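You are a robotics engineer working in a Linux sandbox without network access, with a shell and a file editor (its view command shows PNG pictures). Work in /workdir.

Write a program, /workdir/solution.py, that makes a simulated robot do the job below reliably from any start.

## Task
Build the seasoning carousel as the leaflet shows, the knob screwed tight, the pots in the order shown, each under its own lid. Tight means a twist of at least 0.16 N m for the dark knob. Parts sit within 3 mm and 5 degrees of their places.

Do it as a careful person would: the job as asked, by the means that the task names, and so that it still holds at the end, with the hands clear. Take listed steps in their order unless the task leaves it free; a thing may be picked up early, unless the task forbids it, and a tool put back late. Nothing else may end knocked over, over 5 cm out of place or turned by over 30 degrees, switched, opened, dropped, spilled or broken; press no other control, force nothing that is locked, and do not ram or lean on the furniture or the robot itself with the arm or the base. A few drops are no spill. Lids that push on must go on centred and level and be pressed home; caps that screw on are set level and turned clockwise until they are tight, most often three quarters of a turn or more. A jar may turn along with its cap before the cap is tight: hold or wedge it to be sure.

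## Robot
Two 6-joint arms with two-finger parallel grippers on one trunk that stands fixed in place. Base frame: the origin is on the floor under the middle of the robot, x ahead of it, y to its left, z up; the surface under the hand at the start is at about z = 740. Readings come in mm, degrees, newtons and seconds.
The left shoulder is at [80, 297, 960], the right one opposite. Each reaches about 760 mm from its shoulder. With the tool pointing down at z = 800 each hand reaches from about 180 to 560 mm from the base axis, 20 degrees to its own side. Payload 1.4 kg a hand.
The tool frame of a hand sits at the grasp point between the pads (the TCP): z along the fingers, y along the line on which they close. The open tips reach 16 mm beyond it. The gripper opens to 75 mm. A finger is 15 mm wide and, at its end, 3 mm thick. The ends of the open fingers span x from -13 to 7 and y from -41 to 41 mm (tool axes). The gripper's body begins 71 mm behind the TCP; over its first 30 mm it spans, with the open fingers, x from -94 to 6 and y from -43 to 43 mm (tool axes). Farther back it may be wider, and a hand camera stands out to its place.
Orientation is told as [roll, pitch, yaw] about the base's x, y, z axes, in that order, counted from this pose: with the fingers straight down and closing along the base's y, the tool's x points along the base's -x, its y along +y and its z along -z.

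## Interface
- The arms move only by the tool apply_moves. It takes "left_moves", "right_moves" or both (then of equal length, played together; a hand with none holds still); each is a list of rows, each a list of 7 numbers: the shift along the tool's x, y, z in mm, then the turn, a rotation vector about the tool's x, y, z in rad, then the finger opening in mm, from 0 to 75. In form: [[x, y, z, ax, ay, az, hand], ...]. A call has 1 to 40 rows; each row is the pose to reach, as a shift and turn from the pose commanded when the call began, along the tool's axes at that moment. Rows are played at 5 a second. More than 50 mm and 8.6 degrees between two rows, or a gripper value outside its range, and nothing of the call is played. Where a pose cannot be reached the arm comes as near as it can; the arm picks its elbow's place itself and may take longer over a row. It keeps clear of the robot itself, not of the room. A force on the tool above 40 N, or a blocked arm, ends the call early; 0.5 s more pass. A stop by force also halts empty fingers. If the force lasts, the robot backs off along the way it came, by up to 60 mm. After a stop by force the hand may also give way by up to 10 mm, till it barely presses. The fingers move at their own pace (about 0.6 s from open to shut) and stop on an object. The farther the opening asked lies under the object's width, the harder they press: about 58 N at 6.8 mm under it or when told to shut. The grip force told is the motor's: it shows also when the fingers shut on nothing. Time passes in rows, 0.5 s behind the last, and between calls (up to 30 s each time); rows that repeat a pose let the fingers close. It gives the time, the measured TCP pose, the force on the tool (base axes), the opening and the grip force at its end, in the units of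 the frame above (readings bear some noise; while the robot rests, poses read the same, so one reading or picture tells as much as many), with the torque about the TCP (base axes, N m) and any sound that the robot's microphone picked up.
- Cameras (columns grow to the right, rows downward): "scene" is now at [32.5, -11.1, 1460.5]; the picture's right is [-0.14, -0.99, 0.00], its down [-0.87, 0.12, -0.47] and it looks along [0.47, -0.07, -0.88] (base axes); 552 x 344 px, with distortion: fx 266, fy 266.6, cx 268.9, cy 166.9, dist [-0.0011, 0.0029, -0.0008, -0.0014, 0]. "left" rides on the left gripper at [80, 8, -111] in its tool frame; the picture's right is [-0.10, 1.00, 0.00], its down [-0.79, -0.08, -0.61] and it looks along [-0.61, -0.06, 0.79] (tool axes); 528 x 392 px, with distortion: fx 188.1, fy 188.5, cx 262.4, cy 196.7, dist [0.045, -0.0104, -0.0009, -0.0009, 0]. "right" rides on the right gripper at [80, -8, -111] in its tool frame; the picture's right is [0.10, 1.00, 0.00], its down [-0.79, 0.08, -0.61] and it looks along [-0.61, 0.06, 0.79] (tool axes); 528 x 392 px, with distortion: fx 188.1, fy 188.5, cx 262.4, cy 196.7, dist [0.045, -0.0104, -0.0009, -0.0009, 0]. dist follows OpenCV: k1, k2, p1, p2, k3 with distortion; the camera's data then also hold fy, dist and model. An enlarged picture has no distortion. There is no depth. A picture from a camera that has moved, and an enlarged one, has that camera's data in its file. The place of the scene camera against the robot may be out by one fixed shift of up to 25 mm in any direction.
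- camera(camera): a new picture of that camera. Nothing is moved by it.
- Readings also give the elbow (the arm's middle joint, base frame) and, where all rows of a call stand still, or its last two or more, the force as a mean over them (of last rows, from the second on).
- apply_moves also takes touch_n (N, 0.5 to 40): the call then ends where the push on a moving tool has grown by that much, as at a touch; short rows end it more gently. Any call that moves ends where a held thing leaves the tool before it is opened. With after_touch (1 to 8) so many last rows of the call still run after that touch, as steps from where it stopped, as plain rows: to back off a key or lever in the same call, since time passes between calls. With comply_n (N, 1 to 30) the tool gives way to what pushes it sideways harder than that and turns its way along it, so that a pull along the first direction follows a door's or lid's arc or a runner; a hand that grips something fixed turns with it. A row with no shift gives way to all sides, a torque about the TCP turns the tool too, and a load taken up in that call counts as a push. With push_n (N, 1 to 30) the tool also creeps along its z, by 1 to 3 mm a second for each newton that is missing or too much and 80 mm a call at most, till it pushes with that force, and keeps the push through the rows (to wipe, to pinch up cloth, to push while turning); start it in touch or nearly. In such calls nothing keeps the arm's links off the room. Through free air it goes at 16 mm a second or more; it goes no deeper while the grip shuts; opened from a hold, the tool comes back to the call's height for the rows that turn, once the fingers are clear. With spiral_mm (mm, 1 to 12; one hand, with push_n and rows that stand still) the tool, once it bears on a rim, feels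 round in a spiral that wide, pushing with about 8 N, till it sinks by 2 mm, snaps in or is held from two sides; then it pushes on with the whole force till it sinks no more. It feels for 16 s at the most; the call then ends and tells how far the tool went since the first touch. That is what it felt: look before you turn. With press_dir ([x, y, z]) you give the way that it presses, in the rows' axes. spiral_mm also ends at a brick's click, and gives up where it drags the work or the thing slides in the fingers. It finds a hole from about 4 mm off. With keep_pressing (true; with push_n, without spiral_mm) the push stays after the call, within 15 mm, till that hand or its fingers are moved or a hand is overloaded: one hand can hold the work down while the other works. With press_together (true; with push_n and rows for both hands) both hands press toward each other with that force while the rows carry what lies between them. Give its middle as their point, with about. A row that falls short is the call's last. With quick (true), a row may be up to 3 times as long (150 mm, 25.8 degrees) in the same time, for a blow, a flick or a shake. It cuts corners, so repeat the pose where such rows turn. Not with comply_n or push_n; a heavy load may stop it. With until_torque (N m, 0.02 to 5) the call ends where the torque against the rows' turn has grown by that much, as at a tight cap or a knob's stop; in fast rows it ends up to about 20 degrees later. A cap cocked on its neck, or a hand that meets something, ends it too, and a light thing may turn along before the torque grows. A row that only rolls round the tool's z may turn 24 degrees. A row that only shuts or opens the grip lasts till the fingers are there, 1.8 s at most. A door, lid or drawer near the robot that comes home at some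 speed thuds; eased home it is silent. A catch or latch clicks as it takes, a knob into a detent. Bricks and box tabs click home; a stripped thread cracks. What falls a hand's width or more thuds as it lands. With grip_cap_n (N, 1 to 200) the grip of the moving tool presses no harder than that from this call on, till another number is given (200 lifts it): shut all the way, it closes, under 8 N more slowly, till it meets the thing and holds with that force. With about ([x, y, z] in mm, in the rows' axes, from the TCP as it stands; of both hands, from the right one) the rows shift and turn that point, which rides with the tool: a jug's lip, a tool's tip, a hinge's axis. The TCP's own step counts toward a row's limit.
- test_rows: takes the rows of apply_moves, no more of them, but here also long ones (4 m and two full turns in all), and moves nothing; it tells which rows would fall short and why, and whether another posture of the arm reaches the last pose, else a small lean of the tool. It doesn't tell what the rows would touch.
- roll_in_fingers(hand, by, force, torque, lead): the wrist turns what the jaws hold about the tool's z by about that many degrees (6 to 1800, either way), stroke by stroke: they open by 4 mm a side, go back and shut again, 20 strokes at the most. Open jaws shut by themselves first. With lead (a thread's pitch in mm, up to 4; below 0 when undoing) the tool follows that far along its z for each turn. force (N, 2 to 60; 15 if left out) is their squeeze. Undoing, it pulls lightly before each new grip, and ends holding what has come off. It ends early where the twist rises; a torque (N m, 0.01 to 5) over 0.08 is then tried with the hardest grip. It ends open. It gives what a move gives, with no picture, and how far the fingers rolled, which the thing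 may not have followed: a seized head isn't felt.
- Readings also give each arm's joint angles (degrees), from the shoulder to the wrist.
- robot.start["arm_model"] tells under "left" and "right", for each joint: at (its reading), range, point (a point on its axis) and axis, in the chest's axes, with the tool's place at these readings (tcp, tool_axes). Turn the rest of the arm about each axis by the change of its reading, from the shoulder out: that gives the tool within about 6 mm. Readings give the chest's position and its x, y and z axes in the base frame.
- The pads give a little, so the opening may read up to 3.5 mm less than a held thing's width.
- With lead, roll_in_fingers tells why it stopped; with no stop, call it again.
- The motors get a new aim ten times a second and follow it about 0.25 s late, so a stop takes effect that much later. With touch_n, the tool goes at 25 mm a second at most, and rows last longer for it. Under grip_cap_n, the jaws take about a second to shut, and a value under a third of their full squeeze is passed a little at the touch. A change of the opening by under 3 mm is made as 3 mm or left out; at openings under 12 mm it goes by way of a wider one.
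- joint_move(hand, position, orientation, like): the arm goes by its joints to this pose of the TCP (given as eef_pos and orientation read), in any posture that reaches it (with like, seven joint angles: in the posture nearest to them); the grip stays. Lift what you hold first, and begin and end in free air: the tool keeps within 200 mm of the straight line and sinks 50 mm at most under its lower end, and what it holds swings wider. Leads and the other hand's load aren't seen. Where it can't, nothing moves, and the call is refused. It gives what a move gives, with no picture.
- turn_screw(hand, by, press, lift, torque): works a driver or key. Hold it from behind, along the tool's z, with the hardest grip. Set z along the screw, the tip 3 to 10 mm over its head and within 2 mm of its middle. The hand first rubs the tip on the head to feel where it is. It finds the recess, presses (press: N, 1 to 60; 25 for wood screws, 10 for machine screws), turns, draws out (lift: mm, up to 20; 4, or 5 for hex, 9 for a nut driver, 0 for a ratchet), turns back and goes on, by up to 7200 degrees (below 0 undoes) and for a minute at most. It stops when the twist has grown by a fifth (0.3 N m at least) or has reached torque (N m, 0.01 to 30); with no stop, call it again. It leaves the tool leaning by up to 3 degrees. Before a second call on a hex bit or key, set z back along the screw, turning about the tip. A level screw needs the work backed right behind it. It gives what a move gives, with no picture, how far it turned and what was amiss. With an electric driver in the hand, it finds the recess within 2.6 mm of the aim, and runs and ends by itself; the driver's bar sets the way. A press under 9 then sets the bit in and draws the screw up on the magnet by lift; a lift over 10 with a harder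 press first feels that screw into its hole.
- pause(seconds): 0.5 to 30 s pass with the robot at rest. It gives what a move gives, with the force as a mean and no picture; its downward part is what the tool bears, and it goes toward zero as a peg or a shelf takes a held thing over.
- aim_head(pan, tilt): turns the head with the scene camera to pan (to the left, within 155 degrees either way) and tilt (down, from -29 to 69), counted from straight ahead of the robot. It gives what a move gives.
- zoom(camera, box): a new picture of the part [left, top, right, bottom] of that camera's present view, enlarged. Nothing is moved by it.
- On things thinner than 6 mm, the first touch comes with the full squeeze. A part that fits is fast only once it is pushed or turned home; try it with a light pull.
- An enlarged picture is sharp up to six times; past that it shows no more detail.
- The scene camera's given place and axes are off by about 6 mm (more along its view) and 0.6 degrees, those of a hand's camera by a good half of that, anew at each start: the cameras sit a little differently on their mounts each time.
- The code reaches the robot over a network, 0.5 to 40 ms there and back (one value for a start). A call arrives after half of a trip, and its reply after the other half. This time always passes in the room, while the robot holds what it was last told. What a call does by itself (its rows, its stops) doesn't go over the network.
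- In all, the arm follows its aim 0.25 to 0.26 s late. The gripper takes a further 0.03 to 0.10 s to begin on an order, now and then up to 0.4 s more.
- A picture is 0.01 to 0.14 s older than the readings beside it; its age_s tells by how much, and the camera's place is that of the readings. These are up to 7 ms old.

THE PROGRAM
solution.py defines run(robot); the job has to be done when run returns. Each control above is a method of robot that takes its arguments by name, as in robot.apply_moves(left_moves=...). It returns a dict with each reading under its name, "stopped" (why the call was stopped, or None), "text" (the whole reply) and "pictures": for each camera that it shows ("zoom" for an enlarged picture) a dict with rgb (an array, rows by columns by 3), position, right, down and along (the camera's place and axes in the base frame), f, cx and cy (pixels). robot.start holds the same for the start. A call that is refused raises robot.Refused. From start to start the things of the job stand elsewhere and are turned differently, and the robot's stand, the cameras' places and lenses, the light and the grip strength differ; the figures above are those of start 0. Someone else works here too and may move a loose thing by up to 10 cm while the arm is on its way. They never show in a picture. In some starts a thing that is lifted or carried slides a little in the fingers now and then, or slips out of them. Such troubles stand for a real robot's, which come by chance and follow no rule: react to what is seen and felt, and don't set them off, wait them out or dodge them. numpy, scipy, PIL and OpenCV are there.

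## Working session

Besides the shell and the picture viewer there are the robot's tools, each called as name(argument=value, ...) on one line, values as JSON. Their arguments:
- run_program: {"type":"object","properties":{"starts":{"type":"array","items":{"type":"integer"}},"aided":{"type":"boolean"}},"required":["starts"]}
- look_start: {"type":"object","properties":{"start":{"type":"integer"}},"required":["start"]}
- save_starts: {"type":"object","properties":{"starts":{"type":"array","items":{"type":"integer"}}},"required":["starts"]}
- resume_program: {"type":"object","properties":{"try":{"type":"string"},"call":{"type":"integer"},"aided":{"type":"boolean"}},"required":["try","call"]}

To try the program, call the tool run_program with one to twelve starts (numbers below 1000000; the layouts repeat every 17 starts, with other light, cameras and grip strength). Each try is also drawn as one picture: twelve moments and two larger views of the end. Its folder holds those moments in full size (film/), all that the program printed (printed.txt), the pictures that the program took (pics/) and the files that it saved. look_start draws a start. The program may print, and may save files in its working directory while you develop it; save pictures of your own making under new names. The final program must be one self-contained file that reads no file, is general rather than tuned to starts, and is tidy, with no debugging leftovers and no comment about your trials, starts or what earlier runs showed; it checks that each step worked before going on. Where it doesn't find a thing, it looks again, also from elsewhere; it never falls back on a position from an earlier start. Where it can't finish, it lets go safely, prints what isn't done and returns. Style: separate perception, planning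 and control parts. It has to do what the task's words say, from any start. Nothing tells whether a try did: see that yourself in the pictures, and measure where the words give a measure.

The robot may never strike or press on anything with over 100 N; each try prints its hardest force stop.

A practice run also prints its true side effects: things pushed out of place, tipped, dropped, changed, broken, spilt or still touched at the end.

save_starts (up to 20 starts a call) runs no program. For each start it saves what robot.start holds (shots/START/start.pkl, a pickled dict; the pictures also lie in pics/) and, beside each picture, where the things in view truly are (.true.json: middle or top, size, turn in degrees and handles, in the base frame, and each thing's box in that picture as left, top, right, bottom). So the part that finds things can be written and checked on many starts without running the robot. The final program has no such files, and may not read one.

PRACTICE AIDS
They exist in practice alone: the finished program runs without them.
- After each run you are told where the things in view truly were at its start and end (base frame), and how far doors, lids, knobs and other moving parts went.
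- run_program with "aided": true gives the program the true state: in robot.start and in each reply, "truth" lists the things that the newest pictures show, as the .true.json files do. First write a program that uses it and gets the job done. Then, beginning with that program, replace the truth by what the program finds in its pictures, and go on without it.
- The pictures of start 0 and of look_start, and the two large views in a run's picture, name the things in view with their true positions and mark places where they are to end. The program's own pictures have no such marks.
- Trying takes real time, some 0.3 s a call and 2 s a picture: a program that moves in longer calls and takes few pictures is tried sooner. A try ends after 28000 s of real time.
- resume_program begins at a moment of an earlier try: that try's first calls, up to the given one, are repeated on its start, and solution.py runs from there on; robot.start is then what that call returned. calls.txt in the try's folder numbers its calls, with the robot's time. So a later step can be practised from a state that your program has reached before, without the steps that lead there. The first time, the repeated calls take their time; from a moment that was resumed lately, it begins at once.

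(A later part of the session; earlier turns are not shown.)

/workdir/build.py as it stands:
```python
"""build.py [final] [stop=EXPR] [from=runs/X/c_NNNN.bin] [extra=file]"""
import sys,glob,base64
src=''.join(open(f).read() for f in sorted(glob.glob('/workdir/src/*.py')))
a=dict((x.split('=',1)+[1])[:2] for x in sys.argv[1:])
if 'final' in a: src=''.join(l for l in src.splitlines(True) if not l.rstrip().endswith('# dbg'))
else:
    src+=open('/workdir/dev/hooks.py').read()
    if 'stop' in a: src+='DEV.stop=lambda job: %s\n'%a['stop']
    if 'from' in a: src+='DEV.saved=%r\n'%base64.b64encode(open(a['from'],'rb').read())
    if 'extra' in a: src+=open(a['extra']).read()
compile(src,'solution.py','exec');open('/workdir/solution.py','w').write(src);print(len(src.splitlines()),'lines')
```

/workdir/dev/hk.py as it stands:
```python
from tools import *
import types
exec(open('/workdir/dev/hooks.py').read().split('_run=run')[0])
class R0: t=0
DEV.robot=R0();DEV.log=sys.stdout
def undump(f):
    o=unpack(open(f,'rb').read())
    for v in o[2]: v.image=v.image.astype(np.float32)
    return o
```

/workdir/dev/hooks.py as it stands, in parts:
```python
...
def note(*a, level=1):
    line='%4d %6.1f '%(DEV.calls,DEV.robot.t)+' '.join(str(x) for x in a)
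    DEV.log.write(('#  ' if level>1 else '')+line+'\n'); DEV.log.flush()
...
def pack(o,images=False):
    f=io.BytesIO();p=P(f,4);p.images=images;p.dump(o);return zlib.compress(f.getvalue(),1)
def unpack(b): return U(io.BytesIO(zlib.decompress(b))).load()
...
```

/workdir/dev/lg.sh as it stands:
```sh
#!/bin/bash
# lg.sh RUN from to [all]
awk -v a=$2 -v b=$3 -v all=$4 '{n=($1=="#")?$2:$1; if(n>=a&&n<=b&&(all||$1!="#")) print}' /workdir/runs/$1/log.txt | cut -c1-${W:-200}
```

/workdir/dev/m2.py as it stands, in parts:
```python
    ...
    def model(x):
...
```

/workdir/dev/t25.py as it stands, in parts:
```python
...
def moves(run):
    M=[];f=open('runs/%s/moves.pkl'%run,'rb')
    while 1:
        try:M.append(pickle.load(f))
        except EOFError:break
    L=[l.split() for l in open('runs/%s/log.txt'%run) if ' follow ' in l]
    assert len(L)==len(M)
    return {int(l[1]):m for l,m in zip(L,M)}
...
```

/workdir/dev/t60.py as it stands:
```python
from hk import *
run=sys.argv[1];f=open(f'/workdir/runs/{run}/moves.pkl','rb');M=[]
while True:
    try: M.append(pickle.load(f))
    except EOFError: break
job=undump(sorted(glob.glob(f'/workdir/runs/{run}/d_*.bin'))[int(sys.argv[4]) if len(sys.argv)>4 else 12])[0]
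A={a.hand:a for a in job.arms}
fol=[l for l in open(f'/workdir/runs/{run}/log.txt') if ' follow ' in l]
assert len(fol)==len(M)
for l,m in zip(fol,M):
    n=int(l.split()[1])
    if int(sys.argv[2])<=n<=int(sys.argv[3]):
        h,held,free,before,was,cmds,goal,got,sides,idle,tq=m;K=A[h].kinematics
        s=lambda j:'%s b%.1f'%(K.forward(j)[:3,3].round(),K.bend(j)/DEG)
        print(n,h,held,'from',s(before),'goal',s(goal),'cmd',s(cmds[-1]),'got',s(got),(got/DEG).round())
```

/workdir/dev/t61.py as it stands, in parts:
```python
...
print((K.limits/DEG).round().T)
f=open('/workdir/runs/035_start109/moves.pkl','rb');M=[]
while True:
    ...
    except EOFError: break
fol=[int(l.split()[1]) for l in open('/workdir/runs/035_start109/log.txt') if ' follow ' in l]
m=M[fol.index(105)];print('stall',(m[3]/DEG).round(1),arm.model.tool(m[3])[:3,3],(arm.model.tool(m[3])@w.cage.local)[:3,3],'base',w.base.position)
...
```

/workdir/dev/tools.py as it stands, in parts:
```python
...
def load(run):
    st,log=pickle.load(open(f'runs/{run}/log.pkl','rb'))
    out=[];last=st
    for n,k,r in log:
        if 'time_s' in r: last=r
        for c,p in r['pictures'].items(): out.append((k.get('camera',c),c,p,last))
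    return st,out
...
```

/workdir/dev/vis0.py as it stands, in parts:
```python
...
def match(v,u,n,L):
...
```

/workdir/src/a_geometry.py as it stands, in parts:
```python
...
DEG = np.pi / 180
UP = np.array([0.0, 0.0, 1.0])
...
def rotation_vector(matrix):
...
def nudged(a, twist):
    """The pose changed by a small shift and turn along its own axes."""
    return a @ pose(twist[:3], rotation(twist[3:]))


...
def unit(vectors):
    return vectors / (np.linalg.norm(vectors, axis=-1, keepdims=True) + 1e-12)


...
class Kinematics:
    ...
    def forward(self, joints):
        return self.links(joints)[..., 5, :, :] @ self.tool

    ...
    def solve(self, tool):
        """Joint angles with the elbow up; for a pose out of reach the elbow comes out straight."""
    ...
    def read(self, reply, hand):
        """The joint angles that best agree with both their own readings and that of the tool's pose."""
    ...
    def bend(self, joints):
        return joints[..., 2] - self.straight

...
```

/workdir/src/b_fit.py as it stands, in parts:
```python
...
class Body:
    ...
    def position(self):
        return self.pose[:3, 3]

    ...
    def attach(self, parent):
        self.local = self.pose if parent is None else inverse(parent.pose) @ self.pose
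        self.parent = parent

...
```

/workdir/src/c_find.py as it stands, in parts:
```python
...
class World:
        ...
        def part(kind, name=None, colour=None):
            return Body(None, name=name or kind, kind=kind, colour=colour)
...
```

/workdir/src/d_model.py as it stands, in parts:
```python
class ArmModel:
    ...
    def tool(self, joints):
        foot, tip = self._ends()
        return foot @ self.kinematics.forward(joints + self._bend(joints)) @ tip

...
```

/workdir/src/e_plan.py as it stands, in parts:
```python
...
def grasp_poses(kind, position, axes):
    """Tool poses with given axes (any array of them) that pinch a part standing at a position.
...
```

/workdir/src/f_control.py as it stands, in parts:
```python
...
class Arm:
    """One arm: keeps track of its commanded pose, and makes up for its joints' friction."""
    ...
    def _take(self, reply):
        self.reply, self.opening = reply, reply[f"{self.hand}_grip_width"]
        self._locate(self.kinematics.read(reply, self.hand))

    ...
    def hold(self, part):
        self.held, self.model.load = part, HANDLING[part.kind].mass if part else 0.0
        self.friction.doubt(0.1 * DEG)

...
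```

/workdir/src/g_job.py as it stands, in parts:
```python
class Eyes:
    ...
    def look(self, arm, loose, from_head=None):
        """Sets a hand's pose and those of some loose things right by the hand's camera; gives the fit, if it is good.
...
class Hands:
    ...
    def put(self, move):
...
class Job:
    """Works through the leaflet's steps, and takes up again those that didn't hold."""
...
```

```bash
cd /workdir; W=260 dev/lg.sh 035_start109 85 126 1; cd dev; python t60.py 035_start109 85 150
```

```text
#    85  123.9 base 0.91 [ 507.93 -202.83  739.74]
  85  123.9 loose
  85  123.9 verify bush 72 0.93 True yellow 0.86 0.56
  85  123.9 survey, lost [] missing []
#    85  123.9 checkpoint
  85  123.9 MOVE cage left cost 8.3 -20/54 -50/54 [705.67  80.04 740.  ] -> [ 508.02 -202.89  756.74]
#    86  133.6 follow left 30 miss [-0.09 -0.18  0.62  0.32  0.09  0.08] sides [ 1.  1. -1. -1. -1. -1.] lead [ 0.15  0.98 -0.26 -0.11 -0.28 -0.22] F [-1.4, 1.0, 2.3]
  88  133.6 look 0.87 524 |  4.05 [ 3.89  0.29 -8.66 -0.16 -0.08  0.  ] | cage 0.89 [-0.16  0.1  -0.   -0.   -0.   -0.05]
  91  135.1 look 0.87 521 |  4.07 [ 3.82  0.27 -8.74 -0.15 -0.1   0.  ] | cage 0.88 [-0.16  0.11 -0.   -0.   -0.   -0.05]
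#    91  135.1 watch cage 0.88
#    92  138.1 follow left 10 miss [-0.01  0.17 -0.07 -0.57  0.25 -0.22] sides [ 0.87  1.   -1.    1.   -1.   -1.  ] lead [ 0.12  1.3  -0.87  0.21 -0.06 -0.45] F [-1.0, 0.8, 1.2]
  94  138.1 look 0.85 495 |  4.44 [ 2.13 -0.22 -3.41  0.04 -0.03 -0.03] | cage 0.87 [ 0.07 -0.11 -0.   -0.   -0.   -0.05]
  97  139.6 look 0.86 499 |  4.37 [ 2.08 -0.16 -3.67  0.04 -0.04 -0.04] | cage 0.87 [ 0.08 -0.11 -0.   -0.   -0.   -0.05]
#    97  139.6 watch cage 0.87
#    98  142.4 follow left 9 miss [-0.03  0.    0.23  0.55 -0.01  0.07] sides [ 0.81  1.   -1.    0.24  1.    1.  ] lead [ 0.08  1.16 -0.58  0.83  0.52  0.48] F [2.0, 0.5, 1.8]
#    99  144.4 follow left 7 miss [ 0.02 -1.04  1.57 -0.74 -0.06 -0.11] sides [ 0.72  1.   -0.61  1.    1.    1.  ] lead [ 0.11  0.12  0.99 -0.06  0.47  0.36] F [3.5, -1.3, 0.3]
#   100  146.3 follow left 7 miss [ 0.02  1.14 -1.3   1.7  -0.    0.13] sides [ 0.82  0.22  1.   -1.    0.92  1.  ] lead [ 0.13  1.26 -0.97  1.29  0.47  0.55] F [-14.5, 5.0, 3.2]
#   101  148.2 follow left 7 miss [-0.01 -0.48  0.79 -0.15  0.03  0.25] sides [ 0.88  1.   -1.    1.    0.92  1.  ] lead [ 0.12  0.68 -0.17  0.53  0.5   0.71] F [-4.6, 1.5, 1.4]
 101  148.2 grasp off [ 1.13 -0.25 -0.4 ]
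 102  150.0 width 30.0 59.2 [ 1.78 -0.26 -0.57]
 104  156.5 TROUBLE the left arm was held up on its way
#   105  162.1 follow left 25 miss [ 0.19 -0.4   0.49 -0.23 -0.05 -0.21] sides [-1.  1. -1. -1. -1.  1.] lead [-0.17  0.24 -0.65 -1.53 -0.38  0.32] F [-1.1, -0.7, 0.6]
 106  162.1 look 0.70 222 |  1.15 [ 0.73 -1.07  0.24  0.08  0.09  0.15] | cage 0.65 [ 2.49 -5.   -2.09  0.25 -0.29  2.62]
#   106  162.1 watch  0.70
 106  162.1 align 24 [ 5.71 -0.83 -3.81] tilt 0.3
#   107  164.3 follow left 7 miss [ 0.02  0.29 -0.26 -0.02 -0.21  0.02] sides [-1.   -1.    1.   -1.   -1.    0.73] lead [-0.18 -1.86 -0.2  -1.4  -0.58  0.32] F [4.9, -1.3, -3.1]
 108  164.3 look 0.70 226 |  1.40 [-0.11  0.33  0.64 -0.09  0.05  0.06] | cage 0.65 [ 1.01 -0.82 -0.41  0.04 -0.16  0.82]
#   108  164.3 watch  0.70
 108  164.3 align 13 [1.47 1.29 1.06] tilt 0.3
#   109  166.4 follow left 7 miss [ 0.    0.61 -0.21 -0.25 -0.18 -0.16] sides [-0.98 -0.89  1.   -1.   -1.    0.72] lead [-0.19 -1.26 -0.21 -1.65 -0.65  0.13] F [7.3, -1.9, -2.5]
#   110  168.3 follow left 7 miss [-0.    0.2   0.01  0.45  0.01 -0.01] sides [-0.96  1.   -1.   -1.   -1.    0.33] lead [-0.19  0.76 -1.1  -1.01 -0.63  0.12] F [-3.6, 1.7, 1.2]
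 110  168.3 lower to -2.0: 1.9 [ 2.25 -0.08] [-3.6, 1.7, 1.2]
#   113  173.0 follow left 8 miss [-0.02  0.02 -0.06  0.08 -0.01  0.03] sides [-0.42 -1.    1.    1.   -0.7   0.12] lead [-0.09 -1.44  0.18  0.65 -0.39  0.07] F [3.4, -1.3, -2.0]
 114  173.0 look 0.77 278 |  1.14 [-0.47  0.35  0.25  0.03  0.12 -0.06] | cage 0.79 [ 3.1  -4.51  0.   -0.   -0.   -3.26]
#   115  178.9 follow left 26 miss [-0.34 -0.04  0.1   0.23  0.33 -1.2 ] sides [-1.  1. -1.  1. -1.  1.] lead [-0.54  0.26 -0.67  0.67 -0.17 -0.79] F [-0.4, -3.9, -1.4]
#   125  178.9 base 0.92 [ 507.88 -203.79  739.74]
 125  178.9 loose
 125  178.9 survey, lost [] missing []
#   125  178.9 checkpoint
 125  178.9 MOVE cage left cost 11.1 -20/57 -40/57 [702.07  85.23 740.  ] -> [ 507.82 -203.71  756.74]
#   126  187.9 follow left 29 miss [-0.01  0.09  1.67 -0.08 -0.01  0.34] sides [ 1.  1. -1. -1. -1. -1.] lead [ 0.07  1.09  0.92 -0.49 -0.26 -0.35] F [4.7, -0.7, 1.7]
86 left None from [ 107.  510. 1003.] b84.4 goal [694.  91. 786.] b31.0 cmd [695.  87. 780.] b30.1 got [697.  89. 789.] b30.3 [18. 73. 44. 14. 89. -2.]
92 left None from [697.  89. 789.] b30.1 goal [703.  87. 768.] b21.7 cmd [699.  86. 759.] b20.9 got [701.  87. 768.] b21.7 [18. 79. 36. 18. 88. -2.]
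98 left None from [701.  87. 769.] b21.9 goal [707.  86. 756.] b17.1 cmd [705.  87. 747.] b16.3 got [710.  85. 759.] b16.9 [18. 83. 31. 17. 89. -1.]
99 left None from [710.  85. 759.] b16.9 goal [706.  87. 756.] b16.9 cmd [702.  88. 745.] b16.3 got [707.  87. 753.] b15.3 [18. 84. 29. 19. 89. -1.]
100 left None from [707.  87. 753.] b15.3 goal [706.  87. 749.] b16.3 cmd [706.  87. 746.] b16.7 got [711.  86. 758.] b17.6 [18. 83. 31. 16. 89. -1.]
101 left None from [711.  86. 758.] b17.6 goal [706.  87. 749.] b17.6 cmd [703.  87. 741.] b16.7 got [707.  87. 749.] b16.8 [18. 84. 31. 17. 89. -1.]
105 left cage from [ 543. -115.  812.] b29.6 goal [696.  97. 771.] b31.5 cmd [703.  97. 775.] b30.3 got [696.  99. 769.] b31.0 [17. 75. 45. 12. 88. -2.]
107 left cage from [696.  98. 770.] b31.0 goal [691.  99. 762.] b35.7 cmd [702.  97. 790.] b35.8 got [691. 100. 763.] b36.0 [17. 73. 50.  9. 88. -2.]
109 left cage from [691. 100. 763.] b36.0 goal [689.  99. 755.] b38.5 cmd [699.  97. 780.] b38.5 got [689. 100. 759.] b38.7 [17. 72. 53.  6. 88. -2.]
110 left cage from [689. 100. 759.] b38.7 goal [689. 100. 746.] b38.3 cmd [697.  97. 752.] b37.1 got [691.  99. 750.] b38.2 [17. 74. 52.  4. 88. -2.]
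113 left None from [693.  99. 751.] b37.7 goal [692.  99. 780.] b38.4 cmd [693.  98. 793.] b38.7 got [692.  99. 780.] b38.5 [17. 70. 52.  7. 88. -2.]
115 left None from [692.  99. 780.] b38.6 goal [ 107.  488. 1001.] b89.4 cmd [ 109.  490. 1003.] b88.6 got [ 111.  489. 1001.] b89.3 [-76.  -2. 103.  85.  90.   5.]
126 left None from [ 111.  489. 1001.] b89.3 goal [701.  92. 783.] b34.0 cmd [702.  91. 778.] b33.3 got [708.  90. 795.] b32.3 [18. 72. 46.  9. 88. -2.]
129 left None from [708.  90. 796.] b32.4 goal [698.  93. 766.] b35.8 cmd [695.  93. 753.] b36.1 got [698.  94. 762.] b35.6 [18. 74. 49.  6. 88. -2.]
130 left None from [698.  94. 762.] b35.6 goal [699.  93. 766.] b35.6 cmd [702.  91. 781.] b36.1 got [698.  93. 763.] b35.5 [18. 74. 49.  5. 88. -2.]
133 left None from [699.  93. 763.] b35.5 goal [699.  93. 754.] b35.5 cmd [695.  96. 741.] b36.1 got [696.  95. 749.] b35.6 [18. 75. 49.  5. 89. -2.]
134 left None from [696.  95. 749.] b35.6 goal [699.  94. 752.] b35.6 cmd [696.  95. 742.] b36.1 got [698.  95. 750.] b35.9 [18. 75. 50.  4. 89. -1.]
135 left None from [698.  95. 750.] b35.9 goal [699.  93. 752.] b35.9 cmd [697.  93. 744.] b36.1 got [699.  94. 750.] b36.0 [18. 75. 50.  3. 89. -2.]
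136 left None from [699.  94. 750.] b36.0 goal [699.  93. 747.] b36.0 cmd [698.  92. 739.] b36.1 got [700.  94. 747.] b35.7 [18. 76. 49.  3. 89. -2.]
138 left cage from [700.  94. 747.] b35.7 goal [ 509. -188.  836.] b39.7 cmd [ 512. -191.  837.] b39.7 got [ 509. -188.  840.] b39.8 [49. 63. 54. 11. 97.  4.]
144 left cage from [ 510. -188.  840.] b39.5 goal [ 511. -187.  821.] b39.5 cmd [ 513. -189.  819.] b39.7 got [ 510. -186.  818.] b39.7 [49. 66. 54. 10. 98.  4.]
145 left cage from [ 510. -186.  818.] b39.7 goal [ 511. -188.  819.] b39.7 cmd [ 514. -190.  821.] b39.7 got [ 511. -187.  818.] b39.8 [49. 66. 54.  9. 98.  4.]
146 left cage from [ 511. -187.  818.] b39.8 goal [ 511. -188.  818.] b39.8 cmd [ 515. -191.  821.] b39.7 got [ 511. -187.  818.] b39.8 [49. 66. 54.  9. 98.  5.]
149 left cage from [ 510. -187.  818.] b39.7 goal [ 510. -188.  810.] b40.0 cmd [ 514. -190.  809.] b40.0 got [ 511. -187.  810.] b40.0 [49. 66. 54.  9. 98.  5.]
150 left cage from [ 511. -187.  810.] b40.0 goal [ 511. -188.  791.] b40.3 cmd [ 513. -191.  791.] b40.3 got [ 509. -187.  790.] b40.7 [49. 68. 54.  6. 98.  5.]
```

```bash
cd /workdir; ls runs/035_start109 | grep -v "^[cdo]_" ; sed -n 100,108p runs/035_start109/calls.txt | cut -c1-400; ls runs/035_start109/film; cat dev/d2c.py; cat dev/few.py; cat dev/tools.py | head -30
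```

```text
calls.txt
film
film.png
log.txt
moves.pkl
pics
printed.txt
solution.py
100 146.3 s apply_moves
101 148.2 s apply_moves
102 150.0 s apply_moves
103 155.7 s apply_moves
104 156.5 s joint_move
105 162.1 s apply_moves
106 162.1 s camera
107 164.3 s apply_moves
108 164.3 s camera
00_0s.png
01_56s.png
02_92s.png
03_134s.png
04_199s.png
05_288s.png
06_356s.png
07_493s.png
08_687s.png
09_856s.png
10_1003s.png
11_1124s.png
import sys
from hk import *
o=unpack(open(sys.argv[1],'rb').read()); n=int(sys.argv[1].split('_')[-1][:4])
open(sys.argv[1].replace('d_','c_'),'wb').write(pack((o[0],n)))
Job.SETBACKS=5
import pickle,json,sys,time,glob,os
exec(''.join(open(f).read() for f in sorted(glob.glob('/workdir/src/*.py'))))
np.set_printoptions(precision=2,suppress=True,linewidth=200)
def cam_pose(p): return pose(p['position'],np.c_[p['right'],p['down'],p['along']])
def read_pose(r,h):
    a,b,c=np.radians(r[h+'_orientation'])
    return pose(r[h+'_eef_pos'],rotation([0,0,c])@rotation([0,b,0])@rotation([a,0,0])@TOOL_DOWN)
def load(run):
    st,log=pickle.load(open(f'runs/{run}/log.pkl','rb'))
    out=[];last=st
    for n,k,r in log:
        if 'time_s' in r: last=r
        for c,p in r['pictures'].items(): out.append((k.get('camera',c),c,p,last))
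    return st,out
def draw(v,bodies,scale=1.5,gamma=0.6,spacing=2.5):
    im=(255*(v.image/255.)**gamma).astype(np.uint8)[...,::-1].copy()
    im[v.covered>0,0]=np.minimum(im[v.covered>0,0].astype(int)+50,255)
    im=cv2.resize(im,None,fx=scale,fy=scale,interpolation=cv2.INTER_CUBIC)
    for b in bodies:
        P,_=visible_outline(v,b,bodies,spacing)
        for x,y in v.pixels(P): cv2.circle(im,(int(((x+.5)*scale-.5)*16),int(((y+.5)*scale-.5)*16)),11,(255,0,255),-1,cv2.LINE_AA,4)
    return im
def mosaic(ims,cols,out):
    h=max(i.shape[0] for i in ims);w=max(i.shape[1] for i in ims)
    ims=[np.pad(i,((0,h-i.shape[0]),(0,w-i.shape[1]),(0,0))) for i in ims]
    while len(ims)%cols: ims.append(np.zeros_like(ims[0]))
    cv2.imwrite(out,np.vstack([np.hstack(ims[i:i+cols]) for i in range(0,len(ims),cols)]))
OB2=[('bush',391.8,19.8,0),('cage',686.5,155.3,18.1),('platter',740.4,-167,-89.3),('base',555.1,-50,0),('knob',683.7,290.8,0)]+[('ball',x,y,0) for x,y in((352,83),(358,231),(457,107),(548,117),(401,229),(449,415),(481,348),(614,295))]+[('pot',x,y,0) for x,y in((600,-344),(698,-484),(340,-307),(560,-213))]+[('lid',x,y,0) for x,y in((425,-205),(546,-542),(492,-333),(447,-475))]
def map2(): return [Body(upright((x,y,740),a*DEG),kind=k,name=k) for k,x,y,a in OB2]
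def survey_run(s): return glob.glob(f'/workdir/runs/01[12]_start{s}')[0].split('/')[-1]
```

```bash
cd /workdir; cat > dev/x70.py <<'E'
_play=Arm.play
def play(self, poses, **o):
    if self.held is not None and len(poses)>12:
        K=self.kinematics
        for k in range(0,len(poses),2):
            r=_play(self,poses[k:k+2],**o)
            c=K.solve(self.command)
            note('chunk',k,'cmd',self.command[:3,3].round(),(c/DEG).round(1),'got',K.forward(self.joints)[:3,3].round(),(self.joints/DEG).round(1),'cage',self.held.position.round(),self.reply[self.hand+'_force'],r)
        raise SystemExit
    return _play(self,poses,**o)
Arm.play=play
E
python build.py from=runs/035_start109/c_0085.bin extra=dev/x70.py
```

```text
2320 lines
```

resume_program(try="035_start109", call=85)

```text
start 109: the program ran to its end; ended at 198 s after 58 calls; force stops 0; side effects: cr cage is still touched; picture: runs/036_start109/film.png
truly, at the start (base frame, mm): brass bush middle [272.0, -105.0, 766.0], turned 92.0 degrees; ball cage middle [699.0, 86.0, 752.0], turned 174.0 degrees; steel ball middle [610.0, 205.0, 750.0], turned -132.0 degrees; steel ball middle [481.0, 216.0, 750.0], turned -163.0 degrees; steel ball middle [646.0, -255.0, 750.0], turned -178.0 degrees; steel ball middle [305.0, 173.0, 750.0], turned 164.0 degrees; steel ball middle [303.0, 32.0, 750.0], turned 149.0 degrees; steel ball middle [403.0, -65.0, 750.0], turned 153.0 degrees; steel ball middle [353.0, 235.0, 750.0], turned 60.0 degrees; steel ball middle [332.0, 81.0, 750.0], turned -8.0 degrees; gold platter middle [639.0, -432.0, 756.0], turned 172.0 degrees; red pot middle [550.0, -615.0, 761.0], turned 52.0 degrees; red lid middle [638.0, -58.0, 754.0],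 turned -36.0 degrees; green pot middle [319.0, -169.0, 761.0], turned 36.0 degrees; green lid middle [733.0, -142.0, 754.0], turned -71.0 degrees; blue pot middle [382.0, -338.0, 761.0], turned -54.0 degrees
truly, at the end (base frame, mm): ball cage middle [503.0, -201.0, 829.0], turned 152.0 degrees; steel ball middle [610.0, 205.0, 750.0], turned -132.0 degrees; steel ball middle [303.0, 32.0, 750.0], turned 149.0 degrees; steel ball middle [403.0, -65.0, 750.0], turned 153.0 degrees; steel ball middle [332.0, 81.0, 750.0], turned -8.0 degrees; gold platter middle [639.0, -432.0, 756.0], turned 172.0 degrees; red pot middle [550.0, -615.0, 761.0], turned 52.0 degrees; red lid middle [638.0, -58.0, 754.0], turned -36.0 degrees; green pot middle [319.0, -169.0, 761.0], turned 36.0 degrees; green lid middle [733.0, -142.0, 754.0], turned -71.0 degrees; blue pot middle [382.0, -338.0, 761.0], turned -54.0 degrees; blue lid middle [463.0, -421.0, 754.0], turned 27.0 degrees; yellow pot middle [375.0, -427.0, 761.0], turned -149.0 degrees; yellow lid middle [417.0, -583.0, 754.0], turned -28.0 degrees; dark knob middle [522.0, -34.0, 757.0], turned 92.0 degrees; carousel foot middle [505.0, -200.0, 780.0], turned -90.0 degrees
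calls 143 pics 24 cpu 7
```

```bash
cd /workdir; grep -v "^#" runs/036_start109/log.txt | cut -c1-260
```

```text
  85  124.0 MOVE cage left cost 8.3 -20/54 -50/54 [705.67  80.04 740.  ] -> [ 508.02 -202.89  756.74]
  88  131.2 look 0.90 553 |  3.77 [ 3.03  0.05 -8.07 -0.16 -0.05 -0.04] | cage 0.92 [-0.15  0.1  -0.   -0.   -0.   -0.04]
  91  133.9 look 0.84 487 |  4.86 [ 2.44  0.35 -3.78  0.02 -0.07 -0.05] | cage 0.84 [ 0.04 -0.13 -0.   -0.   -0.   -0.07]
  94  135.5 look 0.85 492 |  4.73 [ 2.4   0.32 -3.98  0.02 -0.08 -0.05] | cage 0.86 [ 0.05 -0.12 -0.   -0.   -0.   -0.07]
 101  150.4 grasp off [ 3.37 -0.79 10.09]
 102  152.2 width 23.0 0.1 [ 5.33 -1.44 13.04]
 106  154.6 look 0.74 405 |  5.48 [ 3.3  -1.19 -4.37  0.18 -0.19 -0.  ] | cage 0.70 [ 1.06  0.51  0.    0.    0.   -0.06]
 109  156.0 look 0.74 405 |  5.92 [ 3.45 -0.75 -4.91  0.19 -0.2   0.02] | cage 0.70 [ 1.05  0.5   0.    0.    0.   -0.03]
 109  156.0 TROUBLE the cage lies farther out than it seemed
 120  164.2 loose
 120  164.2 survey, lost [] missing []
 120  164.2 MOVE cage left cost 14.4 -20/57 -40/57 [706.24  81.07 740.  ] -> [ 508.09 -202.89  756.74]
 123  173.4 look 0.89 502 |  2.68 [-1.69  0.97  1.91 -0.09  0.05  0.04] | cage 0.89 [ 0.02  0.18  0.   -0.   -0.   -0.01]
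 127  178.0 look 0.82 463 |  2.23 [-0.41 -0.1   1.39  0.02  0.18  0.01] | cage 0.82 [-0.03  0.02 -0.   -0.   -0.   -0.01]
 131  186.2 grasp off [-0.44  0.28 -0.74]
 132  187.9 width 30.2 59.2 [-0.69  0.09 -0.76]
 133  188.9 chunk 0 cmd [711.  87. 797.] [18.  73.4 44.   9.4 89.4 -0.7] got [701.  91. 770.] [17.9 75.4 44.2 10.3 89.  -1.1] cage [702.  83. 764.] [-0.4, -0.3, -2.9] None
 134  189.9 chunk 2 cmd [702.  79. 842.] [18.9 67.4 45.5 13.8 89.7 -0.6] got [696.  84. 818.] [18.6 69.3 45.6 14.7 89.2 -1. ] cage [698.  76. 812.] [-3.0, 0.9, -4.7] None
 135  190.8 chunk 4 cmd [673.  34. 853.] [23.7 61.9 54.5  9.3 91.   0.2] got [663.  37. 824.] [23.7 63.8 55.1 10.5 90.5 -0.1] cage [665.  27. 819.] [6.9, -2.9, -3.5] None
 136  191.7 chunk 6 cmd [638. -15. 862.] [29.1 58.2 59.6  8.  92.4  1.1] got [633. -15. 843.] [29.2 59.8 59.2  9.1 92.   0.9] cage [634. -26. 839.] [9.1, -4.4, -1.7] None
 137  192.7 chunk 8 cmd [600. -62. 868.] [34.7 56.2 61.1  9.7 93.9  2.1] got [592. -60. 845.] [34.8 57.9 61.3 10.7 93.4  1.6] cage [593. -73. 840.] [12.0, -7.9, -3.1] None
 138  193.7 chunk 10 cmd [ 566. -112.  860.] [40.3 58.3 58.1 11.9 95.4  3. ] got [ 561. -108.  855.] [40.2 58.  59.  12.5 94.7  2.4] cage [ 561. -122.  850.] [-13.2, 11.5, -1.2] None
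 139  194.8 chunk 12 cmd [ 531. -161.  861.] [45.9 60.6 53.4 14.4 96.9  3.9] got [ 525. -161.  857.] [46.1 60.3 54.3 14.8 96.5  3.8] cage [ 524. -176.  852.] [-11.8, 13.5, -1.0] None
 140  195.7 chunk 14 cmd [ 510. -189.  840.] [49.  64.2 51.3 13.  97.8  4.5] got [ 508. -187.  842.] [48.9 63.8 51.1 14.5 97.2  4.2] cage [ 506. -203.  837.] [1.5, -1.3, 1.5] None
 141  196.6 chunk 16 cmd [ 510. -189.  830.] [49.  65.  52.1 11.4 97.8  4.5] got [ 508. -186.  830.] [48.9 64.8 51.7 13.2 97.2  4.2] cage [ 506. -202.  825.] [-8.2, 9.1, 1.2] None
 142  197.5 chunk 18 cmd [ 510. -189.  830.] [49.  65.  52.1 11.4 97.8  4.5] got [ 508. -187.  830.] [48.9 64.8 51.7 13.2 97.2  4.2] cage [ 506. -202.  825.] [-2.4, 4.3, 0.4] None
 143  198.2 chunk 20 cmd [ 510. -189.  830.] [49.  65.  52.1 11.4 97.8  4.5] got [ 508. -187.  830.] [48.9 64.8 51.7 13.2 97.2  4.2] cage [ 506. -202.  825.] [-2.1, 2.8, 1.1] None
```

```bash
cd /workdir/dev; python d2c.py ../runs/035_start109/d_0097.bin; python - <<'E'
from hk import *
f=open('/workdir/runs/035_start109/moves.pkl','rb');M=[]
while True:
    try: M.append(pickle.load(f))
    except EOFError: break
fol=[int(l.split()[1]) for l in open('/workdir/runs/035_start109/log.txt') if ' follow ' in l]
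m=M[fol.index(101)]
print(repr(m[5][-1].tolist()))
open('/workdir/dev/x71.py','w').write('''
CH=%s
_play=Arm.play
def play(self, poses, **o):
    if self.held is not None and len(poses)>12:
        K=self.kinematics
        for p in poses: note('row',p[:3,3].round(),(K.solve(p)/DEG).round(1))
        for k in range(0,len(poses),CH):
            r=_play(self,poses[k:k+CH],**o)
            c=K.solve(self.command)
            note('chunk',k,'cmd',self.command[:3,3].round(),(c/DEG).round(1),'got',K.forward(self.joints)[:3,3].round(),(self.joints/DEG).round(1),'cage',self.held.position.round(),self.reply[self.hand+'_force'],r)
        raise SystemExit
    return _play(self,poses,**o)
Arm.play=play
def build(job):
    arm=job.arms[0]; move=job.move; part=move.part
    job.eyes.look(arm,{}) if 0 else None
    arm._take(job.robot.start); arm.command=arm.kinematics.forward(np.array(%r)); arm.grip=23.
    arm.tool.local=grasp_poses('cage',part.position,move.pick)
    part.attach(arm.tool); arm.hold(part); arm._take(job.robot.start)
    job.hands.put(move)
Job.build=build
'''%(2,m[5][-1].tolist()))
E
cd ..; python build.py from=runs/035_start109/c_0097.bin extra=dev/x71.py
```

```text
[0.31819690572735265, 1.47597114981698, 0.5311555043159106, 0.30608125307597156, 1.5669472457213403, -0.0067095194840526284]
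2331 lines
```

resume_program(try="035_start109", call=102)

```text
start 109: the program ran to its end; ended at 163 s after 14 calls; force stops 0; side effects: cr cage is still touched; picture: runs/037_start109/film.png
truly, at the start (base frame, mm): brass bush middle [272.0, -105.0, 766.0], turned 92.0 degrees; ball cage middle [699.0, 86.0, 752.0], turned 174.0 degrees; steel ball middle [610.0, 205.0, 750.0], turned -132.0 degrees; steel ball middle [481.0, 216.0, 750.0], turned -163.0 degrees; steel ball middle [646.0, -255.0, 750.0], turned -178.0 degrees; steel ball middle [305.0, 173.0, 750.0], turned 164.0 degrees; steel ball middle [303.0, 32.0, 750.0], turned 149.0 degrees; steel ball middle [403.0, -65.0, 750.0], turned 153.0 degrees; steel ball middle [353.0, 235.0, 750.0], turned 60.0 degrees; steel ball middle [332.0, 81.0, 750.0], turned -8.0 degrees; gold platter middle [639.0, -432.0, 756.0], turned 172.0 degrees; red pot middle [550.0, -615.0, 761.0], turned 52.0 degrees; red lid middle [638.0, -58.0, 754.0], turned -36.0 degrees; green pot middle [319.0, -169.0, 761.0], turned 36.0 degrees; green lid middle [733.0, -142.0, 754.0], turned -71.0 degrees; blue pot middle [382.0, -338.0, 761.0], turned -54.0 degrees
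truly, at the end (base frame, mm): ball cage middle [508.0, -208.0, 831.0], turned 143.0 degrees; steel ball middle [303.0, 32.0, 750.0], turned 149.0 degrees; steel ball middle [403.0, -65.0, 750.0], turned 153.0 degrees; steel ball middle [332.0, 81.0, 750.0], turned -8.0 degrees; gold platter middle [639.0, -432.0, 756.0], turned 172.0 degrees; red pot middle [550.0, -615.0, 761.0], turned 52.0 degrees; green pot middle [319.0, -169.0, 761.0], turned 36.0 degrees; green lid middle [733.0, -142.0, 754.0], turned -71.0 degrees; blue pot middle [382.0, -338.0, 761.0], turned -54.0 degrees; blue lid middle [463.0, -421.0, 754.0], turned 27.0 degrees; yellow pot middle [375.0, -427.0, 761.0], turned -149.0 degrees; yellow lid middle [417.0, -583.0, 754.0], turned -28.0 degrees; carousel foot middle [505.0, -200.0, 780.0], turned -90.0 degrees; ball rack middle [465.0, 85.0, 745.0], turned -90.0 degrees; leaflet middle [909.0, -200.0, 873.0], turned -90.0 degrees
calls 111 pics 0 cpu 0
```

```bash
cd /workdir; grep -v "^#" runs/037_start109/log.txt | cut -c1-260
```

```text
  97  150.0 row [714.  84. 781.] [18.2 81.  30.3 17.9 89.8 -0.6]
  97  150.0 row [714.  84. 801.] [18.2 78.6 30.7 19.9 89.8 -0.6]
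  97  150.0 row [716.  83. 835.] [18.3 76.4 28.3 23.4 89.8 -0.6]
  97  150.0 row [715.  82. 847.] [18.3 75.4 27.4 25.2 89.8 -0.6]
  97  150.0 row [711.  77. 847.] [18.7 74.  30.1 24.  89.  -1.4]
  97  150.0 row [708.  73. 851.] [19.1 72.9 31.7 23.6 88.9 -1.4]
  97  150.0 row [705.  69. 851.] [19.5 72.  33.3 22.9 88.9 -1.4]
  97  150.0 row [702.  65. 852.] [19.9 71.  35.1 22.1 88.9 -1.4]
  97  150.0 row [697.  59. 853.] [20.5 69.8 37.2 21.2 88.8 -1.5]
  97  150.0 row [691.  50. 855.] [21.4 68.3 39.9 20.1 88.7 -1.5]
  97  150.0 row [681.  37. 857.] [22.7 66.3 43.2 18.8 88.6 -1.6]
  97  150.0 row [665.  15. 861.] [24.9 63.9 47.1 17.4 88.5 -1.7]
  97  150.0 row [647.  -8. 865.] [27.4 61.8 50.1 16.5 88.3 -1.9]
  97  150.0 row [630. -32. 870.] [29.9 60.2 52.1 16.2 88.1 -2. ]
  97  150.0 row [609. -54. 871.] [32.4 59.1 53.  17.4 87.9 -2.2]
  97  150.0 row [592. -78. 876.] [34.9 58.5 53.  18.  87.7 -2.3]
  97  150.0 row [ 578. -104.  890.] [37.5 58.4 51.  19.1 87.5 -2.4]
  97  150.0 row [ 558. -125.  865.] [40.  61.4 49.3 20.3 87.4 -2.6]
  97  150.0 row [ 540. -149.  865.] [42.6 62.6 47.  21.5 87.2 -2.7]
  97  150.0 row [ 523. -173.  865.] [45.1 64.4 43.6 23.2 87.  -2.8]
  97  150.0 row [ 510. -191.  864.] [46.9 66.2 40.  24.9 86.9 -2.9]
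  97  150.0 row [ 509. -191.  843.] [46.9 66.8 43.6 20.7 86.9 -2.9]
  97  150.0 row [ 509. -191.  833.] [46.9 67.4 44.8 19.  86.9 -2.9]
  97  150.0 row [ 509. -191.  833.] [46.9 67.4 44.8 19.  86.9 -2.9]
  97  150.0 row [ 509. -191.  833.] [46.9 67.4 44.8 19.  86.9 -2.9]
  97  150.0 row [ 509. -191.  833.] [46.9 67.4 44.8 19.  86.9 -2.9]
  97  150.0 row [ 509. -191.  833.] [46.9 67.4 44.8 19.  86.9 -2.9]
  98  151.0 chunk 0 cmd [714.  84. 801.] [18.2 78.6 30.7 19.9 89.8 -0.6] got [699.  90. 765.] [18.1 80.7 32.1 21.1 89.4 -1. ] cage [702.  82. 755.] [6.5, -2.6, -4.7] None
  99  151.9 chunk 2 cmd [715.  82. 847.] [18.3 75.4 27.4 25.2 89.8 -0.6] got [709.  86. 824.] [18.2 77.7 26.4 26.6 89.4 -1. ] cage [713.  78. 815.] [10.5, -2.9, -2.5] None
 100  152.8 chunk 4 cmd [708.  73. 851.] [19.1 72.9 31.7 23.6 88.9 -1.4] got [707.  77. 841.] [18.9 73.1 33.2 22.6 89.3 -1.1] cage [711.  69. 833.] [5.0, -0.7, -3.3] None
 101  153.7 chunk 6 cmd [702.  65. 852.] [19.9 71.  35.1 22.1 88.9 -1.4] got [694.  70. 837.] [19.8 70.5 38.1 22.  89.2 -1.2] cage [698.  62. 828.] [-17.3, 5.4, -2.0] None
 102  154.7 chunk 8 cmd [691.  50. 855.] [21.4 68.3 39.9 20.1 88.7 -1.5] got [683.  56. 838.] [21.2 68.2 42.3 20.2 89.  -1.2] cage [687.  47. 830.] [2.8, -0.9, -3.1] None
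 103  155.7 chunk 10 cmd [665.  15. 861.] [24.9 63.9 47.1 17.4 88.5 -1.7] got [658.  20. 836.] [24.9 65.4 48.2 17.5 88.8 -1.4] cage [662.   9. 827.] [3.8, -1.9, -2.9] None
 104  156.6 chunk 12 cmd [630. -32. 870.] [29.9 60.2 52.1 16.2 88.1 -2. ] got [624. -28. 848.] [29.9 61.3 53.5 16.1 88.4 -1.6] cage [626. -40. 840.] [-6.3, 3.7, -3.2] None
 105  157.5 chunk 14 cmd [592. -78. 876.] [34.9 58.5 53.  18.  87.7 -2.3] got [585. -72. 847.] [35.  60.3 54.3 18.4 88.1 -2.1] cage [586. -85. 838.] [-2.4, 1.9, -4.2] None
 106  158.4 chunk 16 cmd [ 558. -125.  865.] [40.  61.4 49.3 20.3 87.4 -2.6] got [ 555. -122.  865.] [40.  60.6 50.2 20.9 87.5 -2.3] cage [ 556. -137.  857.] [-12.4, 10.5, -2.1] None
 107  159.3 chunk 18 cmd [ 523. -173.  865.] [45.1 64.4 43.6 23.2 87.  -2.8] got [ 519. -171.  858.] [45.3 64.7 43.5 24.4 87.5 -2.5] cage [ 518. -187.  848.] [-10.7, 11.0, -2.2] None
 108  160.2 chunk 20 cmd [ 509. -191.  843.] [46.9 66.8 43.6 20.7 86.9 -2.9] got [ 509. -187.  846.] [46.8 66.7 42.7 22.7 87.3 -2.5] cage [ 508. -204.  837.] [7.0, -7.6, 0.4] None
 109  161.2 chunk 22 cmd [ 509. -191.  833.] [46.9 67.4 44.8 19.  86.9 -2.9] got [ 508. -187.  834.] [46.9 67.3 44.  21.1 87.4 -2.5] cage [ 507. -203.  826.] [0.6, 0.0, 0.0] None
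 110  162.1 chunk 24 cmd [ 509. -191.  833.] [46.9 67.4 44.8 19.  86.9 -2.9] got [ 508. -187.  834.] [46.9 67.2 44.1 21.1 87.4 -2.5] cage [ 506. -203.  825.] [0.2, -0.1, 0.7] None
 111  162.8 chunk 26 cmd [ 509. -191.  833.] [46.9 67.4 44.8 19.  86.9 -2.9] got [ 508. -187.  834.] [46.9 67.2 44.1 21.1 87.4 -2.5] cage [ 506. -203.  825.] [0.3, 0.1, 0.7] None
```

```bash
cd /workdir/dev; cat > t70.py <<'E'
from hk import *
import re
out={}
for run in sorted(glob.glob('/workdir/runs/03[145]_*')):
    rows=[]
    for l in open(run+'/log.txt'):
        m=re.match(r' *(\d+) +[\d.]+ look ([\d.]+) (\d+) \|  ([\d.]+) \[([^\]]*)\]',l)
        if not m: continue
        n=int(m[1]);f=run+'/d_%04d.bin'%n
        if not os.path.exists(f) or float(m[2])<.6 or int(m[3])<120: continue
        job,arm,views,loose=unpack(open(f,'rb').read())
        tw=np.array(m[5].split(),float)*np.r_[1,1,1,DEG,DEG,DEG]
        rows.append(dict(n=n,hand=arm.hand,joints=arm.joints,load=arm.model.load,prior=arm.tool.pose,tool=nudged(arm.tool.pose,tw),sur=float(m[4]),sup=int(m[3])))
    out[run]=(rows,{a.hand:a.kinematics for a in job.arms})
    print(run,len(rows),flush=True)
open('/tmp/looks.bin','wb').write(pack(out))
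E
OMP_NUM_THREADS=1 python t70.py
```

```text
/workdir/runs/031_start50 100
/workdir/runs/031_start51 113
/workdir/runs/031_start52 99
/workdir/runs/031_start53 102
/workdir/runs/031_start54 95
/workdir/runs/031_start75 63
/workdir/runs/034_start49 83
/workdir/runs/034_start55 109
/workdir/runs/034_start56 113
/workdir/runs/034_start57 106
/workdir/runs/034_start65 105
/workdir/runs/034_start92 104
/workdir/runs/035_start109 117
/workdir/runs/035_start63 103
/workdir/runs/035_start66 95
/workdir/runs/035_start67 103
/workdir/runs/035_start69 116
/workdir/runs/035_start82 103
```

```bash
cd /workdir/dev; cat > t71.py <<'E'
from hk import *
out=unpack(open('/tmp/looks.bin','rb').read())
T=[]
for run,(rows,K) in out.items():
    last={}
    for r in rows:
        k=K[r['hand']];hub=k.points[0];d=r['tool'][:3,3]-r['prior'][:3,3];ray=unit((r['tool'][:3,3]-hub)*(1,1,0))
        rot=rotation_vector(r['tool'][:3,:3]@r['prior'][:3,:3].T)
        p=last.get(r['hand'])
        cnt=0 if p is None else p['cnt']+1
        r['cnt']=cnt
        if p is not None and cnt>3 and np.linalg.norm(p['joints']-r['joints'])>1e-3:
            T.append((k.bend(r['joints'])/DEG,k.bend(p['joints'])/DEG,d@ray,d@np.cross(UP,ray),d[2],rot@np.cross(UP,ray)/DEG,r['load'],np.linalg.norm(p['joints']-r['joints'])))
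        last[r['hand']]=r
T=np.array(T)
for far in(0,1):
  print('far move' if far else 'short move')
  for a,b in[(0,20),(20,26),(26,32),(32,40),(40,50),(50,65),(65,80),(80,95),(95,140)]:
    s=(T[:,0]>=a)&(T[:,0]<b)&((T[:,7]>.35)==far)
    if s.any(): print(a,b,s.sum(),'mean',T[s,2:6].mean(0),'sd',T[s,2:6].std(0))
E
OMP_NUM_THREADS=1 python t71.py
```

```text
short move
0 20 1 mean [-2.81 -0.64 -0.32 -0.01] sd [0. 0. 0. 0.]
20 26 8 mean [-1.12 -0.25 -0.14  0.  ] sd [1.41 0.62 0.59 0.08]
26 32 11 mean [-0.17  0.25 -0.54  0.03] sd [0.3  0.56 0.3  0.02]
32 40 33 mean [ 0.3  -0.04 -0.45  0.04] sd [0.64 0.73 0.81 0.09]
40 50 151 mean [-0.09 -0.12 -0.26  0.02] sd [0.33 0.7  0.61 0.05]
50 65 372 mean [-0.07  0.09 -0.3   0.01] sd [0.3  0.89 0.57 0.05]
65 80 134 mean [-0.03 -0.11 -0.39  0.02] sd [0.31 0.66 0.68 0.07]
80 95 105 mean [ 0.01 -0.04 -0.28  0.01] sd [0.27 0.67 0.47 0.04]
95 140 186 mean [ 0.01 -0.09 -0.16 -0.01] sd [0.27 0.61 0.46 0.05]
far move
20 26 7 mean [-1.23 -0.38  0.11  0.02] sd [1.45 1.49 1.09 0.06]
26 32 3 mean [-2.86  0.07 -0.82  0.02] sd [4.68 0.67 1.91 0.09]
32 40 13 mean [ 0.19 -0.6  -0.52  0.04] sd [0.75 1.42 1.04 0.08]
40 50 124 mean [-0.04 -0.32  0.16 -0.01] sd [0.59 1.25 0.73 0.08]
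50 65 205 mean [ 0.04 -0.09  0.01  0.  ] sd [0.4  1.18 0.49 0.07]
65 80 112 mean [ 0.13  0.22 -0.2   0.01] sd [0.59 1.34 0.84 0.12]
80 95 90 mean [ 0.18 -0.12 -0.06  0.01] sd [0.43 1.   0.62 0.09]
95 140 129 mean [ 0.12 -0.11 -0.02 -0.02] sd [0.54 0.98 0.6  0.1 ]
```

```bash
cd /workdir/dev; cat > t72.py <<'E'
from hk import *
out=unpack(open('/tmp/looks.bin','rb').read())
for run,(rows,K) in out.items():
    for i,r in enumerate(rows):
        k=K[r['hand']];hub=k.points[0];d=r['tool'][:3,3]-r['prior'][:3,3];ray=unit((r['tool'][:3,3]-hub)*(1,1,0))
        if i>7 and (k.bend(r['joints'])<31*DEG or abs(d@ray)>2.5): print(run[-12:],r['n'],r['hand'],'b%.0f'%(k.bend(r['joints'])/DEG),(r['joints']/DEG).round(),'rad %.1f z %.1f'%(d@ray,d[2]),'sur',r['sur'],r['load'])
E
OMP_NUM_THREADS=1 python t72.py
```

```text
/031_start50 232 left b24 [ 3. 77. 38.  9. 92. 30.] rad -3.2 z -0.7 sur 3.5 0.0
/031_start50 236 left b19 [ 3. 81. 33.  9. 92. 30.] rad -2.8 z -0.3 sur 3.53 0.0
/031_start53 283 right b25 [  6.  75.  39.  13.  69. -15.] rad 0.8 z 1.1 sur 1.7 0.0
/031_start53 287 right b24 [  7.  78.  37.  11.  68. -16.] rad 0.2 z -0.2 sur 0.83 0.0
/031_start53 612 right b23 [28. 65. 37. 44. 87. -3.] rad -0.6 z -0.8 sur 1.6 0.02
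/031_start53 615 right b25 [28. 64. 39. 41. 87. -3.] rad 0.3 z 0.6 sur 1.34 0.02
/031_start75 75 left b29 [18. 73. 43. 14. 88. -3.] rad -7.0 z 3.3 sur 3.56 0.0
/031_start75 77 left b24 [18. 78. 38. 16. 88. -2.] rad -2.1 z 0.0 sur 2.22 0.0
/031_start75 125 left b28 [46. 68. 42. 22. 86. -3.] rad 1.7 z -2.6 sur 2.49 0.11
/031_start75 318 left b23 [ 10.  60.  37.  57.  76. -21.] rad -2.7 z -0.9 sur 2.52 0.0
/031_start75 359 left b23 [ 11.  60.  36.  57.  76. -22.] rad -2.3 z -1.0 sur 2.53 0.0
/031_start75 400 left b22 [ 11.  61.  36.  57.  76. -22.] rad -1.4 z -0.5 sur 1.66 0.0
/034_start49 575 left b30 [19. 68. 43. 37. 95.  7.] rad -0.9 z -1.7 sur 2.71 0.0
/034_start49 588 left b30 [19. 66. 44. 37. 95.  7.] rad -0.5 z -0.7 sur 2.22 0.0
/034_start49 603 left b31 [19. 67. 44. 36. 95.  7.] rad -0.4 z -0.9 sur 2.18 0.0
/034_start49 616 left b30 [19. 67. 44. 37. 95.  7.] rad -0.4 z -0.7 sur 1.97 0.0
/034_start49 631 left b29 [19. 67. 43. 38. 95.  6.] rad -0.6 z -0.5 sur 2.05 0.0
/034_start57 85 right b22 [26. 75. 36. 21. 94.  2.] rad 0.3 z 2.0 sur 1.48 0.0
/034_start57 90 right b24 [26. 76. 38. 18. 95.  2.] rad -0.6 z -1.1 sur 1.75 0.0
/034_start57 215 left b49 [45. 62. 63.  8. 95.  3.] rad -2.6 z -1.0 sur 1.51 0.03
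/034_start65 83 left b78 [ 44.  41.  92. -12.  92.   1.] rad 3.2 z 4.7 sur 3.04 0.11
/034_start92 74 left b27 [18. 74. 41. 16. 88. -2.] rad -7.6 z 2.2 sur 3.65 0.0
/034_start92 77 left b22 [18. 79. 35. 17. 88. -2.] rad -2.1 z 0.6 sur 2.54 0.0
035_start109 88 left b30 [18. 73. 44. 14. 89. -2.] rad -9.3 z 1.8 sur 4.05 0.0
035_start109 91 left b30 [18. 73. 44. 14. 89. -2.] rad -9.3 z 1.9 sur 4.07 0.0
035_start109 94 left b22 [18. 79. 36. 18. 88. -2.] rad -4.0 z 0.3 sur 4.44 0.0
035_start109 97 left b22 [18. 79. 36. 18. 88. -2.] rad -4.2 z 0.5 sur 4.37 0.0
035_start109 128 left b32 [18. 72. 46.  8. 88. -2.] rad 2.6 z 0.8 sur 2.86 0.0
035_start109 268 left b70 [11. 45. 84. 42. 90.  1.] rad 3.3 z -0.3 sur 2.75 0.0
/035_start63 273 right b23 [22. 74. 37. 15. 75. -7.] rad -0.1 z 0.6 sur 1.72 0.0
/035_start63 277 right b23 [22. 76. 37. 13. 74. -8.] rad 0.0 z -0.5 sur 1.57 0.0
/035_start66 277 right b37 [22. 69. 51. 10. 91.  0.] rad -2.8 z 1.1 sur 1.33 0.0
```

```bash
cd /workdir; grep -h "slide \|searched" runs/03[45]_*/log.txt | cut -c1-150 | head -40; grep -n "slide \|TROUBLE" runs/035_start69/log.txt | cut -c1-200
```

```text
 690 1012.2 searched blue lid 0.80 0.71 1.3
 690 1012.2 slide 60 62 of 64 [-0.03  0.06  1.15]
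 120  196.8 searched cage 0.67 0.58 1.4
 120  196.8 slide 223 251 of 323 [ 0.07  0.05 -0.09]
 385  559.1 searched knob 0.59 0.47 2.4
 385  559.1 slide 51 49 of 58 [ 0.65  0.18 -1.23]
 267  375.2 searched red lid 0.81 0.57 2.0
 267  375.2 slide 27 30 of 32 [-1.06  0.39  1.25]
 643  992.8 searched red lid 0.47 0.39 7.6
 643  992.8 slide 16 32 of 51 [  4.12  -3.38 -18.76]
 648  998.3 searched red lid 0.54 0.21 7.1
 648  998.3 slide 16 35 of 64 [  2.94  -2.35 -17.27]
683: 643  992.8 slide 16 32 of 51 [  4.12  -3.38 -18.76]
691: 648  998.3 slide 16 35 of 64 [  2.94  -2.35 -17.27]
704: 656 1008.1 TROUBLE the red lid isn't home
886: 855 1237.5 TROUBLE the red lid isn't to be seen
```

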